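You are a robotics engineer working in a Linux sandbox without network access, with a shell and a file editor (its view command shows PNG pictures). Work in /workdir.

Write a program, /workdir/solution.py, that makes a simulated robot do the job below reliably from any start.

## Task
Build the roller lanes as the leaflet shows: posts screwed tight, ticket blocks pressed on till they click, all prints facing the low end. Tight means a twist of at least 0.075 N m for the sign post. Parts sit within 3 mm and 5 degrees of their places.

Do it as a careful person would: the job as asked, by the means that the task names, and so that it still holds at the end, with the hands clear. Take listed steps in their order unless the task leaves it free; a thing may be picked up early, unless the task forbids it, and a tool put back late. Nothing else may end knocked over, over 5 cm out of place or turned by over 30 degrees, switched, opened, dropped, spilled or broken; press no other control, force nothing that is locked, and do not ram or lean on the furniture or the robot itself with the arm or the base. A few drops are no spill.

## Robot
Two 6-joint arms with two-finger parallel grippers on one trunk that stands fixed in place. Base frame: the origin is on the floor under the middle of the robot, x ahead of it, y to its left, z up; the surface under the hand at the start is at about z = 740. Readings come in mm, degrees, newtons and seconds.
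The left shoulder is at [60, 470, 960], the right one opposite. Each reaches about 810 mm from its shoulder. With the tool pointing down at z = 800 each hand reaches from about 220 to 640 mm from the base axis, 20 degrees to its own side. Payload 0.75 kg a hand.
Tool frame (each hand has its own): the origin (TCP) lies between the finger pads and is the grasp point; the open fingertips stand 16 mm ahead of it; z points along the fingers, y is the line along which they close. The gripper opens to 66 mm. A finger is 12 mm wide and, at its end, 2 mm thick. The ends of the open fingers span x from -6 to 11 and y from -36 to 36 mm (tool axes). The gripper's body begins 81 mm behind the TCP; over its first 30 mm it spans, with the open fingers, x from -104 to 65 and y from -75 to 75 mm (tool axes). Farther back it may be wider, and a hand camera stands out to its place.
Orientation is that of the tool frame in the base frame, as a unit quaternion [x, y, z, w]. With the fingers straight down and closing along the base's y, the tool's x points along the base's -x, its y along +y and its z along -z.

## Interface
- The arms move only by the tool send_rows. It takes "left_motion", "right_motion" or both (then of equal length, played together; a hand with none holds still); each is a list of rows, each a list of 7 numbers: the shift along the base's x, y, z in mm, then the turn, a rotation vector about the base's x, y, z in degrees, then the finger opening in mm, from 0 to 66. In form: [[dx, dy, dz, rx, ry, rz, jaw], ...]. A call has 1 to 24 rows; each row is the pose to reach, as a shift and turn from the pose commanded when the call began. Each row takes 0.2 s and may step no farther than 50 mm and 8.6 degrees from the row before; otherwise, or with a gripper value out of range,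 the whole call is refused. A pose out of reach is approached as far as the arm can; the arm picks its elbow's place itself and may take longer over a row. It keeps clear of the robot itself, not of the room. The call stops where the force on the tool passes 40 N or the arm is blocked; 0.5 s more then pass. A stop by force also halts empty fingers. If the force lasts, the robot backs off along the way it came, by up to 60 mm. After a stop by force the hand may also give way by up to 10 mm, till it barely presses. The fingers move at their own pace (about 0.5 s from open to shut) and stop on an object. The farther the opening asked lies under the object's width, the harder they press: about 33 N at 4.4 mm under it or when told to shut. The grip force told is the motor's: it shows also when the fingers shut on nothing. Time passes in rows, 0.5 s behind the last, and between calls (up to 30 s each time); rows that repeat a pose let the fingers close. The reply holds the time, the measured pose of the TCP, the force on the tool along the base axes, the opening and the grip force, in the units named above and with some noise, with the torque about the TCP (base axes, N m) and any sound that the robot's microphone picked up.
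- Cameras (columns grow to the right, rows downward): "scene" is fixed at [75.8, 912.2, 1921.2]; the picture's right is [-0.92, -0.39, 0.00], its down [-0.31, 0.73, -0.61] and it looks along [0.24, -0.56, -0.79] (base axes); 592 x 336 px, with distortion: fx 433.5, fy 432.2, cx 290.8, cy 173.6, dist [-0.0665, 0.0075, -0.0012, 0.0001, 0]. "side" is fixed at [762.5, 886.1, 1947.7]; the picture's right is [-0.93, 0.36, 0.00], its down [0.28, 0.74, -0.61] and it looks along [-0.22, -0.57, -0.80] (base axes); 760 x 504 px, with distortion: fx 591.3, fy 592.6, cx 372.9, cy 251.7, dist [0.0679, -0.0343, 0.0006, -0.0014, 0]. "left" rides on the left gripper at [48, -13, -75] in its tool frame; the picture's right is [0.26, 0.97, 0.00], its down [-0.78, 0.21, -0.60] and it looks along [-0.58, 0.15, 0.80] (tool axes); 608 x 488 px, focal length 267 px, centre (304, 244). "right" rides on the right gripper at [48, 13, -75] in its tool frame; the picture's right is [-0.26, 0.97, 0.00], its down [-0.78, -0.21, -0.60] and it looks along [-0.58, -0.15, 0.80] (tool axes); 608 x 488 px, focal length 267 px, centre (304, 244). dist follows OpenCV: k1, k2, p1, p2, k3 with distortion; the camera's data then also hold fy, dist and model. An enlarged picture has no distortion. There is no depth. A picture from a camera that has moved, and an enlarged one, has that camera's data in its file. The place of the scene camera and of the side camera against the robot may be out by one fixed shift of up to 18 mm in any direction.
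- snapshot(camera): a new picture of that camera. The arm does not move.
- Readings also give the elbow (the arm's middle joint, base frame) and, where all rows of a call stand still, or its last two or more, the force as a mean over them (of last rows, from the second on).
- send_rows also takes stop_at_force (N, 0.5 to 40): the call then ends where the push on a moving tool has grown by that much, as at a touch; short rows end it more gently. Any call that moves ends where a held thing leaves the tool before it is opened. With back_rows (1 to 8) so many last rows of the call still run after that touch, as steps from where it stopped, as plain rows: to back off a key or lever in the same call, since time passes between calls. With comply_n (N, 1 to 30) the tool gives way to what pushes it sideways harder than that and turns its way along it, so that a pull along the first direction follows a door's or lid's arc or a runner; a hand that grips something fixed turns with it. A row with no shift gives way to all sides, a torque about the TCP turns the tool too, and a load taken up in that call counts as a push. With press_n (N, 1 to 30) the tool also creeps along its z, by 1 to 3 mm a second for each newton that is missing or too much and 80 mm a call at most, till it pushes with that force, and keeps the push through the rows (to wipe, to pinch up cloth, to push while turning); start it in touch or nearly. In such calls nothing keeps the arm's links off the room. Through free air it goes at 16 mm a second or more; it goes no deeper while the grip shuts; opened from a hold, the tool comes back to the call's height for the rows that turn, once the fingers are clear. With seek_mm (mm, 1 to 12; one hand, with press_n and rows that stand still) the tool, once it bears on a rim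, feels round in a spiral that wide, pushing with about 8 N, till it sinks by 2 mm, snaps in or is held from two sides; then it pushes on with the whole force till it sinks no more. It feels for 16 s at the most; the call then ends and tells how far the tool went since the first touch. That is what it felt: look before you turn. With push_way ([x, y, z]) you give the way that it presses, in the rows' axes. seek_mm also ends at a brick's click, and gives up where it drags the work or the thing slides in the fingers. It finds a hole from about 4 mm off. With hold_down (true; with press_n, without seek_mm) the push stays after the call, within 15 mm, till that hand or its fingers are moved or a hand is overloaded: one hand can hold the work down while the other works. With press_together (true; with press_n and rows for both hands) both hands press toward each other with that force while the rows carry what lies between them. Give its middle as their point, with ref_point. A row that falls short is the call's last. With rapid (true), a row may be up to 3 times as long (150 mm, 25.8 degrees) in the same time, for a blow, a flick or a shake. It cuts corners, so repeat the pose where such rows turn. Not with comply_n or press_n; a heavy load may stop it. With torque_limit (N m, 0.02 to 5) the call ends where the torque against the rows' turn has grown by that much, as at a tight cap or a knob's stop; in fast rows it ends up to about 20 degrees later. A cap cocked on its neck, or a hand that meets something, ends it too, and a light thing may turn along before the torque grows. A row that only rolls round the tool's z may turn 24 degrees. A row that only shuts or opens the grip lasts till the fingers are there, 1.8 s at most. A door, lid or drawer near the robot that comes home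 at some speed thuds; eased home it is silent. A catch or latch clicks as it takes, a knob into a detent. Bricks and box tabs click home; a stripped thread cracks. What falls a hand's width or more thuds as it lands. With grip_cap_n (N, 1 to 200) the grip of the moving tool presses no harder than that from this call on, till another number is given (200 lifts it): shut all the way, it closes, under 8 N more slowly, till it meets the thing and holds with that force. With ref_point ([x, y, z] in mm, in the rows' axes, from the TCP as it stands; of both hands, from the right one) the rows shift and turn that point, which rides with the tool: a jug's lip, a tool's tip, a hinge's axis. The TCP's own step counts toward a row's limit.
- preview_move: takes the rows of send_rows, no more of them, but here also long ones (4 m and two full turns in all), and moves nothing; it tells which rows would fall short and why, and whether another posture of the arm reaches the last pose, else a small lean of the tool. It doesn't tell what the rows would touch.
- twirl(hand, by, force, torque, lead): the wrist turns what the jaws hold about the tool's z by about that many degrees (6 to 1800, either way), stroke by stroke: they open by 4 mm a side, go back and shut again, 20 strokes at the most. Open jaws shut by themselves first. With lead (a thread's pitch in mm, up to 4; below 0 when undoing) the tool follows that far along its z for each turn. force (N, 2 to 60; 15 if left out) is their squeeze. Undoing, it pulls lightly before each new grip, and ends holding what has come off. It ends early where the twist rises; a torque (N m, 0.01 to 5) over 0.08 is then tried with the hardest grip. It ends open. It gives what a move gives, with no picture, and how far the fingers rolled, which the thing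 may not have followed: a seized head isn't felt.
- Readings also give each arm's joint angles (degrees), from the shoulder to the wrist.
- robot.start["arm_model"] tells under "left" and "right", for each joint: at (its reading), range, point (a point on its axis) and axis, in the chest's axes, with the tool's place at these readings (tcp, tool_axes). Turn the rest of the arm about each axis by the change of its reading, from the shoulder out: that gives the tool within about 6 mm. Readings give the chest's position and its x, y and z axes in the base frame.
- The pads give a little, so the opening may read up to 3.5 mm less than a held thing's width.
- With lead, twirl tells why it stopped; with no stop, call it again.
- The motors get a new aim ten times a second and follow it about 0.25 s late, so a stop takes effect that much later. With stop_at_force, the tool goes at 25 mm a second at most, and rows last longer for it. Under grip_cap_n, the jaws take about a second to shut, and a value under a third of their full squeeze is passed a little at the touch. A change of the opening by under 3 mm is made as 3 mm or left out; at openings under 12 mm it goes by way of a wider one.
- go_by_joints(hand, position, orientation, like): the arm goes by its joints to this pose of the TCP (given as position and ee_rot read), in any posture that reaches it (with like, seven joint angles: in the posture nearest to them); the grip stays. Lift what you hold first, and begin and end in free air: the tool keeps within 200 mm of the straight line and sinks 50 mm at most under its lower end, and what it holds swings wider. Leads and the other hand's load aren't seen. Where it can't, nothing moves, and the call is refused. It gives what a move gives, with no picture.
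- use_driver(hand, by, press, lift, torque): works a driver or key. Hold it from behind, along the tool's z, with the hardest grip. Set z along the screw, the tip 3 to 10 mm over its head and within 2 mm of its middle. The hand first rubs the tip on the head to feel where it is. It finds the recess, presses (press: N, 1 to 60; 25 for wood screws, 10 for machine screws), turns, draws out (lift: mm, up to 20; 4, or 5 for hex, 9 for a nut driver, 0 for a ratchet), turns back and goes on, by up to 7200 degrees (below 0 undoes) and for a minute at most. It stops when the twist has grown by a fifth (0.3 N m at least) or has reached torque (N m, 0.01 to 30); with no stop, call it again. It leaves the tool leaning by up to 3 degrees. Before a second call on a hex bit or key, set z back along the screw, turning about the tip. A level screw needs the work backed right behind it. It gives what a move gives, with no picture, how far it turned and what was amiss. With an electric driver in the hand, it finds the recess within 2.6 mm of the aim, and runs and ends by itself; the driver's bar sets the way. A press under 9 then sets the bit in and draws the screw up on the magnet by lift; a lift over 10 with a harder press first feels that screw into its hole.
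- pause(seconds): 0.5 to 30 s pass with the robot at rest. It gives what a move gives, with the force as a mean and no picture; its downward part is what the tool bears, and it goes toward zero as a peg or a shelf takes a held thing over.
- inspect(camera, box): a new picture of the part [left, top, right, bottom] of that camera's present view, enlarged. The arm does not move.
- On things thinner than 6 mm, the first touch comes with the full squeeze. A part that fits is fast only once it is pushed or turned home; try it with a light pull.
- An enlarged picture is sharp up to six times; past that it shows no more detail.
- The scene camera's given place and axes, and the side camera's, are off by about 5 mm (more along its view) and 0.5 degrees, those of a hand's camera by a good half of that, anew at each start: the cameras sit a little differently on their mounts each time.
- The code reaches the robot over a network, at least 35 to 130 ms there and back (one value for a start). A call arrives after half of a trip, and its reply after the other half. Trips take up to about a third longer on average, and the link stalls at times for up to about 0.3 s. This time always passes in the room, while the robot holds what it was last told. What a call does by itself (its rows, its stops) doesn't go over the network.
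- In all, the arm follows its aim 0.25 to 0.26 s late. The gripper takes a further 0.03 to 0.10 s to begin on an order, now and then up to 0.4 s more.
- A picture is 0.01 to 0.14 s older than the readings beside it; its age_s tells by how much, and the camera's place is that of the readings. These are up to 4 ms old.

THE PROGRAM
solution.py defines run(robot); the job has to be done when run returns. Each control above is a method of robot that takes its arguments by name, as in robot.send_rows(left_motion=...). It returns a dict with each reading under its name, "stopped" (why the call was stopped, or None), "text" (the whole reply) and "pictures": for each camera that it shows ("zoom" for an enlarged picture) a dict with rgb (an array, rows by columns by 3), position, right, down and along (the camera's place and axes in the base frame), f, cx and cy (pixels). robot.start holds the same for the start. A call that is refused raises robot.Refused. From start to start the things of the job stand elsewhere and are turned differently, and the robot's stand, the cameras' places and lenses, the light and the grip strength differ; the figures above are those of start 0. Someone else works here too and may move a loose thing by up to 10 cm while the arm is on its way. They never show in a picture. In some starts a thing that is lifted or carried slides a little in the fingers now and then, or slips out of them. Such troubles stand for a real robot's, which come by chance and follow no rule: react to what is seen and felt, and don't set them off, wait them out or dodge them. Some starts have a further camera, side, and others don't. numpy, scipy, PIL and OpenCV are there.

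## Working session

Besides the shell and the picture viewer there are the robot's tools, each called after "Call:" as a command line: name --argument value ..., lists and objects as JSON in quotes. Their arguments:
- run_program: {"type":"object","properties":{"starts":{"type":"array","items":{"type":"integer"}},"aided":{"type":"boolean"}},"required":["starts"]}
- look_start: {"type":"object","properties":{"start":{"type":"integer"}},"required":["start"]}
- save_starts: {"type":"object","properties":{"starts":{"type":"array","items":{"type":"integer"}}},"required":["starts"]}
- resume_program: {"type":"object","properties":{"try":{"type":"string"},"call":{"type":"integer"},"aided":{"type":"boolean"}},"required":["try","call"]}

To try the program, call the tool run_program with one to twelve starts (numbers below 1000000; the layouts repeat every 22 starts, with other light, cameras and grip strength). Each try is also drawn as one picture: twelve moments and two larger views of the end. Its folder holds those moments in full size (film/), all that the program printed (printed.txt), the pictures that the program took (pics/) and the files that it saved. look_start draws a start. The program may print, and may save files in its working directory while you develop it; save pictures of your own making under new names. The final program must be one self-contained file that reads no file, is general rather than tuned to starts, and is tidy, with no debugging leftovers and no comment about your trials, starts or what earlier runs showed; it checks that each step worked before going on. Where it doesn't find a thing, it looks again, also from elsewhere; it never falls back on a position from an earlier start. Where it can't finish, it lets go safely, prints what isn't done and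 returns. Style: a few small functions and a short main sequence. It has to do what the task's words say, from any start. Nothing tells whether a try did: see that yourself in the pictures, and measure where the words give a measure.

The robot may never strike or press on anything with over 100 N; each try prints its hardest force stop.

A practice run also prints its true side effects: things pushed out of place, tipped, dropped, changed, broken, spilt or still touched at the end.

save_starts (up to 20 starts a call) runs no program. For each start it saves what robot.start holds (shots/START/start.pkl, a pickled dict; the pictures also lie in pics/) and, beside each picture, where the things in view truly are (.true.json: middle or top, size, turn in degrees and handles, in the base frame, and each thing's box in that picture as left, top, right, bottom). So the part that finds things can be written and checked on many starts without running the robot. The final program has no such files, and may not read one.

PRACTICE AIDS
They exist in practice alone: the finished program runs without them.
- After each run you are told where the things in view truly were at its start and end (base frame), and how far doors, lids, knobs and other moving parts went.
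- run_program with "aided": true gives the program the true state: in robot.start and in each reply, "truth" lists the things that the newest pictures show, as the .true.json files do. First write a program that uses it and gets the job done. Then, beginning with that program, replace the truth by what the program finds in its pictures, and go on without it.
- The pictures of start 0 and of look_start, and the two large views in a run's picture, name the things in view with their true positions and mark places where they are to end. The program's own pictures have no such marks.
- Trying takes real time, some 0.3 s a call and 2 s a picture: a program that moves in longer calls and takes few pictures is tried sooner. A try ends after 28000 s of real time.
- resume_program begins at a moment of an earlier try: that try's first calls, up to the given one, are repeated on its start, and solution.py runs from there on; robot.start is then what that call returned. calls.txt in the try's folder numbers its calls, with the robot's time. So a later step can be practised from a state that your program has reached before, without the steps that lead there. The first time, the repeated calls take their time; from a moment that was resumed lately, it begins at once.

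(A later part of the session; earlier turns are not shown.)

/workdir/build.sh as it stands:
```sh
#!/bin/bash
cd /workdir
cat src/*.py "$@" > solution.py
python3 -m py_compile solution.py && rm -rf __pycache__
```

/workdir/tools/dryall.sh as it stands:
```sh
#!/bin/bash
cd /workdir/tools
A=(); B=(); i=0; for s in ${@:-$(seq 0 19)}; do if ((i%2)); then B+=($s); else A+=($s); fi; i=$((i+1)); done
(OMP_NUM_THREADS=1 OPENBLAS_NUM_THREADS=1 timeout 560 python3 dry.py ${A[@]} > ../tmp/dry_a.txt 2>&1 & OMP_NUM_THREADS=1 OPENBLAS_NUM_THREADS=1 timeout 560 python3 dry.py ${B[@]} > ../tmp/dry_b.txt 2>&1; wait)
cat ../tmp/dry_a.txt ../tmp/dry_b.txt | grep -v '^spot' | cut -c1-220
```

```bash
cd /workdir && cat src/a_geom.py src/b_shapes.py src/c_parts.py src/d_arm.py
```

```text
"""Builds the roller lane unit with two soft arms, guided by the hand cameras.

Lengths are in mm, angles in degrees, poses are 4x4 matrices in the base frame.
"""
import itertools
from collections import namedtuple
from contextlib import suppress
from copy import copy
from functools import cached_property, lru_cache

import cv2
import numpy as np
from scipy.optimize import least_squares
from scipy.spatial import ConvexHull
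from scipy.spatial.transform import Rotation

TABLE = 740.0
X, Y, Z = np.eye(3)
UP = Z


class Trouble(Exception):
    """A step did not work out."""


# ---------------------------------------------------------------- geometry

def turn(vector):
    return Rotation.from_rotvec(np.radians(vector)).as_matrix()


def turn_of(matrix):
    return np.degrees(Rotation.from_matrix(matrix[..., :3, :3]).as_rotvec())


def pose(place=(0, 0, 0), by=(0, 0, 0)):
    """A pose from a place and a rotation vector or matrix."""
    result = np.eye(4)
    result[:3, 3] = place
    result[:3, :3] = by if np.ndim(by) == 2 else turn(by)
    return result


def flat(x, y, z, yaw=0.0):
    return pose((x, y, z), (0, 0, yaw))


def yaw_of(where):
    return np.degrees(np.arctan2(where[1, 0], where[0, 0]))


def inverse(where):
    return pose(-where[:3, :3].T @ where[:3, 3], where[:3, :3].T)


def carry(where, points):
    return np.asarray(points, float) @ where[:3, :3].T + where[:3, 3]


def shifted(where, by):
    return pose(where[:3, 3] + by, where[:3, :3])


def backed(tool, by):
    return tool @ pose((0, 0, -by))


def step_of(where):
    return np.r_[where[:3, 3], turn_of(where)]


def stepped(where, step):
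    return where @ pose(step[:3], step[3:])


def between(a, b, share):
    return pose(a[:3, 3] + share * (b[:3, 3] - a[:3, 3]), turn(share * turn_of(b @ inverse(a))) @ a[:3, :3])


def length(vector):
    return np.linalg.norm(vector, axis=-1)


def unit(vector):
    return np.asarray(vector) / np.maximum(length(vector), 1e-9)[..., None]


def angle(a, b):
    return np.degrees(np.arccos(np.clip(unit(a) @ unit(b), -1, 1)))


def about(point, vector):
    """A turn about an axis through a point, to put in front of a pose."""
    return pose(point, vector) @ pose(-np.asarray(point, float))


def pointing(place, heading, lean=0.0, toward=0.0):
    """A tool pose: fingers down, camera looking along heading, fingers leaning toward a bearing."""
    upright = turn((0, 0, heading)) @ np.diag([-1.0, 1.0, -1.0])
    return pose(place, turn(turn((0, 0, toward)) @ [0, -lean, 0]) @ upright)




# ---------------------------------------------------------------- shapes

class Shape:
    """Convex solids that hide and block, and the edges that a camera sees on them.

    An edge is two ends and two face normals; with normals it shows only as an outline.
    """

    def __init__(self, solids=(), edges=()):
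        self.solids, self.edges = [np.array(s, float) for s in solids], np.reshape(edges, (-1, 4, 3))

    def __add__(self, other):
        return Shape(self.solids + other.solids, np.vstack([self.edges, other.edges]))

    def at(self, where):
        edges = self.edges @ where[:3, :3].T
        edges[:, :2] += where[:3, 3]
        return Shape([carry(where, s) for s in self.solids], edges)

    @cached_property
    def planes(self):
        faces = [np.unique(ConvexHull(s).equations.round(3), axis=0) for s in self.solids]
        planes = np.tile([0, 0, 0, -1e3], (len(faces), max(map(len, faces)), 1))
        for row, face in zip(planes, faces):
            row[:len(face)] = face
        return planes

    @cached_property
    def cloud(self):
        """Points along the ridges of the solids."""
        points = []
        for solid in self.solids:
            hull = ConvexHull(solid)
            for face, others in enumerate(hull.neighbors):
                for other in others[others > face]:
                    if hull.equations[face, :3] @ hull.equations[other, :3] < 0.999:
                        a, b = solid[np.intersect1d(hull.simplices[face], hull.simplices[other])]
                        points += list(np.linspace(a, b, int(length(b - a) / 7) + 2))
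        return np.unique(np.round(points, 2), axis=0)

    def hides(self, eye, points):
        height = (self.planes[..., :3] @ eye + self.planes[..., 3])[..., None]
        slope = self.planes[..., :3] @ (points - eye).T
        share = -height / np.where(abs(slope) < 1e-9, 1e-9, slope)
        enter = np.where(slope <= -1e-9, share, 0).max(1).clip(0)
        leave = np.where(slope > -1e-9, share, 1).min(1).clip(None, 1)
        return ((leave - enter) * length(points - eye) > 0.7).any(0)

    def distance(self, points):
        return (self.planes[..., :3] @ points.T + self.planes[..., 3:]).max(1).min(0)


def lines(pairs):
    return Shape(edges=[(a, b, (0, 0, 0), (0, 0, 0)) for a, b in pairs])


def loop(points):
    return lines(zip(points, np.roll(points, -1, axis=0)))


def corners(xs, ys, zs):
    return np.array(list(itertools.product(xs, ys, zs)), float)


def rectangle(xs, ys, z):
    return loop(corners(xs, ys, [z])[[0, 1, 3, 2]])


def box(xs, ys, zs):
    points = corners(xs, ys, zs)
    return (Shape([points]) + rectangle(xs, ys, zs[0]) + rectangle(xs, ys, zs[1])
            + lines(zip(points[::2], points[1::2])))


def ring(radius, z, sides=24, first=0.0):
    turns = 2 * np.pi * (np.arange(sides) + first) / sides
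    return np.c_[radius * np.cos(turns), radius * np.sin(turns), np.full(sides, z)]


def round_part(*profile):
    """A convex body of revolution about z, from pairs of radius and height."""
    shape = Shape([np.vstack([ring(r, z, 12) for r, z in profile])])
    for (r0, z0), (r1, z1) in zip(profile, profile[1:]):
        normals = [ring(z1 - z0, r0 - r1, first=half) for half in (-0.5, 0.5)]
        shape += Shape(edges=np.stack([ring(r0, z0), ring(r1, z1), *normals], 1))
    return sum((loop(ring(r, z)) for r, z in profile), shape)


def comb(half, top, floor):
    """A plate across x that stands on a floor, from the (y, z) points of its upper outline."""
    outline = [(top[0][0], floor), *top, (top[-1][0], floor)]
    sides = [np.insert(outline, 0, x, axis=1) for x in (-half, half)]
    strips = [[(x, y, z) for x in (-half, half) for y, high in pair for z in (floor, high)]
              for pair in zip(top, top[1:]) if pair[1][0] > pair[0][0]]
    return Shape(strips) + loop(sides[0]) + loop(sides[1]) + lines(zip(*sides))


# ---------------------------------------------------------------- the gripper and the parts

@lru_cache(maxsize=64)
def fingers(opening):
    tip = np.vstack([corners((-4, 10), (-1, 2.5), [17]), corners((-16, 21), (3, 22), [-40])])
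    root = np.vstack([corners((-17, 26), (3, 25), (-42, -55)), corners((-17, 22), (4, 27), (-38, -72))])
    return Shape([(part + [0, opening / 2, 0]) * [1, side, 1] for part in (tip, root) for side in (-1, 1)])


def rail_top():
    points = [(-105, 53), (-102.5, 55.5), (-99, 55.5), (-96.5, 53), (-96.5, 5), (-91.5, 5), (-91.5, 53),
              (-89, 55.5), (-83, 55.5)]
    for y, z in AXLES:
        points += [(y - 6, z + 13.5), (y - 3.5, z + 11), (y - 3.5, z - 3), (y + 3.5, z - 3), (y + 3.5, z + 11),
                   (y + 6, z + 13.5)]
    return points + [(102.5, 46.5), (105, 44)]


DECK_TOP, HOLDER_TOP, TRAY_TOP = TABLE + 21.0, TABLE + 16.0, TABLE + 6.0
LANES, RAIL_LINES, STUD_LINE, PIN_LINE, STOP_LINE = (-48, 48), (-96, 0, 96), 126, -127, -94
AXLES = [(-60 + 48 * k, 18 + 5 * k) for k in range(4)]

STUD, PIN = round_part((4, 0), (4, 10.5), (3, 11.5)), round_part((4, 0), (4, 10), (2.5, 14))
DECK = sum([rectangle((x - 5.5, x + 5.5), ys, 0) for x in RAIL_LINES for ys in ((37.5, 82.5), (-79.5, -50.5))]
           + [peg.at(flat(x, y, 0)) for peg, y in ((STUD, STUD_LINE), (PIN, PIN_LINE)) for x in LANES],
           box((-112, 112), (-140, 140), (-18, 0)))
HOLDER = box((-20, 240), (-110, 110), (-16, 0))
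RIBS = Shape([corners((-92, 92), (-95, 95), (0, 8.9))])
TRAY = box((-100, 100), (-125, 125), (0, 6)) + RIBS
RAIL = comb(8, rail_top(), 0)
POST = round_part((7.5, 0), (7.5, 100)) + round_part((4, 100), (4, 115.5), (2.5, 119))
STOP = box((-46, 46), (-2, 2), (0, 60)) + box((-39, 39), (-4.4, 4.4), (38.2, 45.8))
ROLLER = (round_part((9.5, -38.5), (11, -37), (11, 37), (9.5, 38.5))
          + round_part((3, 38.5), (3, 46)) + round_part((3, -46), (3, -38.5))).at(pose(by=(0, 90, 0)))
LABEL = (loop([(-27.4, -9, 1.8), (27.4, -9, 1.8), (27.4, -9, 30), (-27.4, -9, 30)])
         + lines([((-27.4, -9, 10.4), (-7.2, -9, 10.4)), ((-7.2, -9, 8.4), (27.4, -9, 8.4))]))
SEAM = corners((-30, 30), (-9, 9), [10])[[0, 1, 3, 2]]
BLOCK = box((-30, 30), (-9, 9), (0, 32)) + LABEL + lines(zip(SEAM, SEAM[1:])) + loop(ring(4.3, 0))
HEADER = sum([loop(ring(4.3, z) + [x, 0, 0]) for x in LANES for z in (0, 12)],
             box((-95, 95), (-14, -10), (0, 50)) + box((-95, 95), (-10, 10), (0, 12)))
# ---------------------------------------------------------------- arms

ELBOW, FOREARM, HAND = np.array([59.55, 0.0, 300.0]), 300.0, 199.7
FRICTION = np.array([0.18, 1.1, 0.45, 0.15, 0.22, 0.2])
SOFTNESS = np.array([0.38, 0.38, 0.15, 0.9, 0.3, 0.9])
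LOWEST, HIGHEST = np.array([-60, -60, 14, -115, 14, -172]), np.array([140, 71.5, 170, 115, 123, 172])
REACH = 603.0
KNUCKLES = np.array([(-100, 0, -100, 1), (60, 0, -90, 1), (0, 70, -95, 1), (0, -70, -95, 1), (0, 0, -200, 1)])
TRUNK, TRUNK_GAP = np.array([-14, 116, 715]), 247


def spin(axis, degrees):
    c, s = np.cos(np.radians(degrees)), np.sin(np.radians(degrees))
    return np.array([[c, 0, s], [0, 1, 0], [-s, 0, c]] if axis == "y" else [[c, -s, 0], [s, c, 0], [0, 0, 1]])


class Arm:
    """One arm: its kinematics, its calibration and moves that allow for sag and friction."""

    def __init__(self, robot, side):
        self.robot, self.side = robot, side
        self.sign = 1 if side == "left" else -1
        self.shoulder = np.array([60.0, 470.0 * self.sign, 960.0])
        self.home = pointing((330, 470 * self.sign, 1060), 0)
        self.offsets, self.mount_error, self.mounts, self.mishaps = np.zeros(6), np.zeros(6), [], []
        self.band, self.slack = FRICTION.copy(), np.array([0, -0.6, 0, 0, 0, 0.0])
        self.take(robot.start)
        self.aim = self.read + self.sag(self.read) + self.band * self.slack
        self.jaw, self.wood, self.snapped = 66.0, None, False

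    def chain(self, q):
        """The tool's pose, the joints' axes and points on them."""
        base = spin("z", -self.sign * q[0])
        elbow = self.shoulder + base @ spin("y", q[1]) @ ELBOW
        fore = base @ spin("y", q[1] + q[2])
        wrist = elbow + FOREARM * fore[:, 2]
        hand = fore @ spin("z", -self.sign * q[3]) @ spin("y", q[4])
        tool = pose(wrist + HAND * hand[:, 2], hand @ spin("z", -self.sign * q[5]))
        axes = [-self.sign * UP, base[:, 1], base[:, 1], -self.sign * fore[:, 2], hand[:, 1], -self.sign * hand[:, 2]]
        return tool, np.array(axes), np.array([self.shoulder, self.shoulder, elbow, wrist, wrist, wrist])

    def forward(self, q):
        return self.chain(q)[0]

    def jacobian(self, q):
        tool, axes, points = self.chain(q)
        return np.vstack([np.radians(np.cross(axes, tool[:3, 3] - points).T), axes.T])

    def stretch(self, tool):
        return length(tool[..., :3, 3] - HAND * tool[..., :3, 2] - self.shoulder)

    def joints(self, tool):
        x, y, z = (tool[..., :3, 3] - HAND * tool[..., :3, 2] - self.shoulder).T
        upper, kink = length(ELBOW), np.arctan2(ELBOW[0], ELBOW[2])
        bend = np.arccos(np.clip((x * x + y * y + z * z - upper ** 2 - FOREARM ** 2) / (2 * upper * FOREARM), -1, 1))
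        lift = np.arctan2(np.hypot(x, y), z) - np.arctan2(FOREARM * np.sin(bend), upper + FOREARM * np.cos(bend))
        bearing = np.arctan2(y, x)
        rest = Rotation.from_euler("YZ", -np.stack([lift + bend, bearing], -1)).as_matrix() @ tool[..., :3, :3]
        return np.degrees(np.stack([
            -self.sign * bearing, lift - kink, bend + kink, -self.sign * np.arctan2(rest[..., 1, 2], rest[..., 0, 2]),
            np.arccos(np.clip(rest[..., 2, 2], -1, 1)), -self.sign * np.arctan2(rest[..., 2, 1], -rest[..., 2, 0])], -1))

    def spare(self, tool):
        """How far a pose lies inside the arm's range and off the trunk, in mm or in degrees of a joint."""
        q, stretch = self.joints(tool) - self.offsets, self.stretch(tool)
        gap = length((abs(KNUCKLES @ np.swapaxes(tool, -1, -2))[..., :3] - TRUNK).clip(0)).min(-1) - TRUNK_GAP
        return np.min([np.minimum(q - LOWEST, HIGHEST - q).min(-1), REACH - stretch, stretch - 200, gap], 0)

    def sag(self, q):
        _, _, points = self.chain(q)
        elbow, wrist = length(points[2:4, :2] - self.shoulder[:2])
        return np.array([0, -0.0028 * wrist - 0.0002 * elbow, -0.001 * (wrist - elbow), 0, 0, 0])

    def take(self, reply):
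        self.reply, self.width = reply, reply[self.side + "_width"]
        self.force = np.array(reply[self.side + "_force"])
        q = np.delete(reply[self.side + "_joint angles"], 2)
        told = pose(reply[self.side + "_position"], Rotation.from_quat(reply[self.side + "_ee_rot"]).as_matrix())
        model, weight = self.forward(q), np.repeat([10.0, 14.0], 3)
        miss = np.r_[told[:3, 3] - model[:3, 3], turn_of(told @ inverse(model))]
        jac = self.jacobian(q) * weight[:, None]
        self.read = q + np.linalg.solve(jac.T @ jac + np.eye(6) / 0.04 ** 2, jac.T @ (miss * weight))

    @property
    def tool(self):
        return self.forward(self.read + self.offsets)

    place = tool

    @property
    def lens(self):
        """The camera's pose in the tool frame."""
        told = np.mean(self.mounts[:12], axis=0)
        return stepped(pose(told[:3], told[3:]), self.mount_error)

    def rows(self, aims):
        """Takes as many joint aims off a list as one call can play, and gives their rows."""
        start = last = self.forward(self.aim)
        rows = []
        while aims and len(rows) < 22:
            self.aim = aims.pop(0)
            goal = self.forward(self.aim)
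            parts = int(max(length(goal[:3, 3] - last[:3, 3]) / 48, length(turn_of(goal @ inverse(last))) / 8.3)) + 1
            for row in (between(last, goal, (k + 1) / parts) for k in range(parts)):
                rows.append(np.r_[row[:3, 3] - start[:3, 3], turn_of(row @ inverse(start)), self.jaw].tolist())
            last = goal
        return rows

    def heed(self, reply):
        self.take(reply)
        self.snapped |= "snap" in reply["text"]
        if reply["stopped"]:
            self.slack = np.zeros(6)
            self.aim = self.read + self.sag(self.read)
            raise Trouble("the %s arm was stopped: %s" % (self.side, reply["stopped"]))

    def send(self, aims):
        aims = list(aims)
        while aims:
            self.heed(self.robot.send_rows(**{self.side + "_motion": self.rows(aims)}))

    def effort(self, q, force, point):
        """How far the joints' aims must lead for the hand to push with a force at a point of the tool."""
        tool, axes, points = self.chain(q)
        return SOFTNESS * (np.cross(axes, carry(tool, point) - points) @ force) / 1000

    def aims(self, path, push=None, point=(0, 0, 0)):
        """The aims that lead the arm along true joint angles, pushing with a force if one is given."""
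        last, aims = self.read, []
        for q in path:
            q = q - self.offsets
            self.slack = np.clip(self.slack + (q - last) / 0.06, -1, 1)
            aims.append(q + self.sag(q) + self.band * self.slack + (0 if push is None else self.effort(q, push, point)))
            last = q
        return aims

    def follow(self, path, push=None, point=(0, 0, 0)):
        """Follows true joint angles; in free air the end reading corrects the account of the aim."""
        before = self.read
        self.send(self.aims(path, push, point))
        if push is None:
            loose = np.clip((self.aim - self.read - self.sag(self.read)) / self.band, -1, 1)
            self.slack = np.where((abs(self.read - before) > 0.12) & (abs(self.slack) > 0.99), self.slack, loose)
            self.aim = self.read + self.sag(self.read) + self.band * self.slack

    def line(self, goal, pace=25.0, push=None, point=(0, 0, 0)):
        start = self.tool
        rows = max(length(goal[:3, 3] - start[:3, 3]) / pace, length(turn_of(goal @ inverse(start))) / 6)
        self.follow([self.joints(between(start, goal, s)) for s in eased(rows)], push, point)

    def swing(self, *goals, pace=35.0):
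        """Goes through some poses, straight in its joints."""
        start, path = self.read + self.offsets, []
        for end in map(self.joints, goals):
            marks = [self.forward(q) for q in np.linspace(start, end, 6)]
            rows = sum(max(length(b[:3, 3] - a[:3, 3]) / pace, length(turn_of(b @ inverse(a))) / 7.5)
                       for a, b in zip(marks, marks[1:]))
            path += [start + s * (end - start) for s in eased(rows)]
            start = end
        self.follow(path)

    def miss(self, goal, point=(0, 0, 0)):
        return carry(goal, point) - carry(self.tool, point)

    def settle(self, goal, within=0.7, point=(0, 0, 0), tries=8):
        """Nudges the arm till a point that rides with the tool is at its goal."""
        for _ in range(tries):
            if length(self.miss(goal, point)) < within and length(turn_of(goal @ inverse(self.tool))) < 0.8:
                return True
            self.follow([self.joints(goal)])
        return False

    def approach(self, goal, point=(0, 0, 0), within=0.5, tries=8, way=-UP):
        """Comes to a pose one way with all joints' play taken up, anew till a point of the tool is in line."""
        q = self.joints(goal)
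        run = q - self.joints(shifted(goal, -9 * way))
        ways = np.where(run < 0, -1, 1)
        run = ways * np.maximum(abs(run), [0.5, 0.5, 0.8, 1, 1, 1])
        aim = q - self.offsets + self.sag(q)
        for n in range(tries):
            self.send([aim - share * run + self.band * ways * (1 if share < 1 else -1)
                       for share in (1, 1, 0.7, 0.4, 0.15, 0)])
            self.slack = 1.0 * ways
            miss = self.miss(goal, point)
            if length(np.cross(miss, way)) < within * (1 + n / 10) and abs(miss @ way) < 1.5:
                break
            aim = aim + (q - self.offsets - self.read) / (n + 1.5)

    def advance(self, start, goal, pace):
        """Goes on from one pose to the next with the lead that the aim has now."""
        path = np.array([between(start, goal, s) for s in eased(length((goal - start)[:3, 3]) / pace)])
        self.send(self.aim + self.joints(path) - self.joints(start))

    def press(self, force, point=(0, 0, 0)):
        """Pushes with about this force from where the hand stands."""
        lead = self.effort(self.read, force, point)
        aim = self.read + self.sag(self.read) + lead + self.band * np.clip(lead / 0.2, -1, 1)
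        self.send(np.linspace(self.aim, aim, 5)[1:])

    def relax(self):
        self.slack = np.zeros(6)
        self.send(np.linspace(self.aim, self.read + self.sag(self.read), 3)[1:])

    def grip(self, jaw):
        if jaw != self.jaw:
            self.jaw = float(np.clip(jaw, 0, 66))
            self.send([self.aim] * (1 if jaw else 2))


def eased(rows):
    """Shares of a move, with a soft start and end."""
    if rows <= 0.3:
        return [1.0]
    count = int(np.ceil(rows)) + 2
    speed = np.minimum(np.minimum(np.arange(1, count + 1) / 2, np.arange(count, 0, -1) / 3), 1)
    return np.cumsum(speed) / speed.sum()
```

```bash
cd /workdir && ./build.sh dev/common.py && tools/dryall.sh 2>&1 | tail -60
```

```text
0 OK 611 3771 102 5  r0.4 r0.4 h9.5n p5.5 p4.5 r5.8 r2.8 r0.8 r1.5 r0.7 r0.9 r2.1 r0.8 r0.6 r0.4 r1.8 y3.8 o4.0 s1.3 s0.6 h5.4 20s
2 OK 504 2848 91 2  p1.8 p0.8 r2.5 r0.4 r0.3 r1.4 r4.3 r0.9 r2.7 r0.6 r3.0 r1.6 r4.1n y3.6 o4.9 s0.4 s0.4 h1.7 16s
4 OK 520 3173 90 6  p2.5 p5.6 r0.5 r3.2 r4.9 r1.2 r1.0 r1.0 r0.5 r1.6 r1.4 r1.6 r1.6 y4.7 o3.6 s0.5 s1.3 h11.1 15s
6 OK 506 3027 91 4  h7.3n p1.8 p4.0 r0.4 r0.8 r4.7 r4.5 r1.2 r2.5 r0.8 r2.2 r0.7 r2.3 r2.3 y3.7 o3.9 s0.4 s0.6 h6.2 16s
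8 OK 542 3181 92 5  p0.9 p1.7 r0.3 r0.4 r1.5 r4.7 r1.2 r2.6 r1.2 r1.7 r0.7 r2.6 r1.9 y3.6 o4.0 s0.3 s0.5 h8.9 17s
10 OK 629 3590 110 5  r1.4 r0.5 y3.6n p3.2 p5.6 r0.7 r4.3 r4.8 r1.3 r1.1 r0.9 r0.6 r0.6 r0.4 r1.5 r1.4 y4.9 o3.7 s0.6 s1.9 h6.7n 22s
12 OK 669 3863 113 4  y1.9n r1.2 o3.7n r5.4n h6.7n p4.6 p5.6 r0.7 r3.3 r5.6 r1.3 r1.0 r1.1 r0.7 r0.7 r0.5 r1.6 r1.4 y0.5 o3.6 s0.6 s1.9 h6.7n 23s
14 OK 500 3030 90 3  h4.1n p4.1 p1.6 r4.7 r1.4 r0.5 r1.5 r4.1n r1.1 r2.9 r1.6 r2.2 r1.5 r1.9 y4.0 o4.1 s0.9 s0.5 h4.0 15s
16 OK 642 3741 110 3  o1.2n r0.4 r4.5n p1.9 p4.6 r0.4 r0.9 r4.6 r1.7 r1.1 r1.2 r0.6 r0.9 r1.5 r1.7 r3.6n y5.5 o3.5 s0.4 s0.7 h6.4 22s
18 OK 580 3413 99 5  r0.4 p0.3 p0.5 r0.4 r0.7 r5.9 r1.2 r0.6 r1.1 r0.5 r1.9 r1.4 r2.1 r2.4 y7.2 o8.9 s1.4 s7.0 h2.6 18s
1 OK 555 3388 92 6  y3.0 p0.3 p0.3 r0.4 r0.3 r0.4 r0.9 r3.9 r4.6 r2.7 r4.4 r2.0 r4.6 r2.9 y5.8 o6.0n s0.5 s0.7 h1.8 22s
3 OK 560 3268 101 2  h1.9 p2.7 p1.1 r3.9 r0.6 r0.4 r1.3 r4.5 r0.8 r2.6 r0.6 r2.0 r1.3 r2.4 y3.8 o3.8 s0.6 s0.5 h3.0 18s
5 OK 577 3481 95 4  r0.4 p0.5 p0.3 r5.3 r0.9 r0.5 r0.9 r0.7 r0.6 r1.2 r0.5 r1.2 r2.0 r2.2 y7.4 o8.9 s3.8 s1.1 h0.5 19s
7 OK 499 2917 87 2  r5.4n p0.9 p1.8 r0.4 r0.5 r1.9 r1.0 r1.3 r2.6 r0.8 r2.6 r1.1 r2.0 r0.5 y5.8 o4.0 s0.5 s0.6 h2.1 11s
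9 OK 590 3562 98 4  r0.5 y4.7n h8.9n p1.9 p5.6 r0.4 r1.7 r4.9 r1.2 r1.1 r0.7 r0.4 r0.6 r0.4 r1.7 r1.5 y3.9 o3.7 s0.4 s1.0 h5.0 18s
11 OK 635 3973 107 6  r0.4 p5.5 p5.5 r5.4 r2.9 r1.1 r1.2 r0.7 r1.0 r1.4 r1.1 r0.6 r1.4 r2.1 y3.8 o5.0 s2.4 s0.7 h5.5 22s
13 OK 473 2732 82 3  p1.6 p0.5 r2.4 r0.5 r0.4 r1.3 r4.8 r0.9 r3.5 r0.7 r1.7 r1.7 r3.6 y3.7 o3.6 s0.5 s0.5 h3.0 16s
15 OK 537 3126 94 5  p0.7 p1.6 r0.4 r0.5 r1.1 r2.4 r2.1 r4.7 r1.3 r4.7 r0.9 r4.5 r2.5n y4.7n o4.9 s0.4 s0.5 h1.9 25s
17 OK 575 3572 98 6  o5.2 h4.5n p5.6 p4.2 r5.2 r5.4 r1.1 r1.0 r1.1 r0.5 r0.6 r0.6 r0.5 r1.4 r3.8 y8.8 o3.7 s3.3 s0.9 h5.6 23s
19 OK 611 3737 99 7  o5.0 r4.3 y9.1 p1.1 p2.2 r0.4 r0.4 r0.9 r2.6 r5.1 r4.7 r4.8 r4.7 r4.6n r4.5 r3.7 y4.7 o3.6 s0.3 s0.4 h5.8n 30s
```

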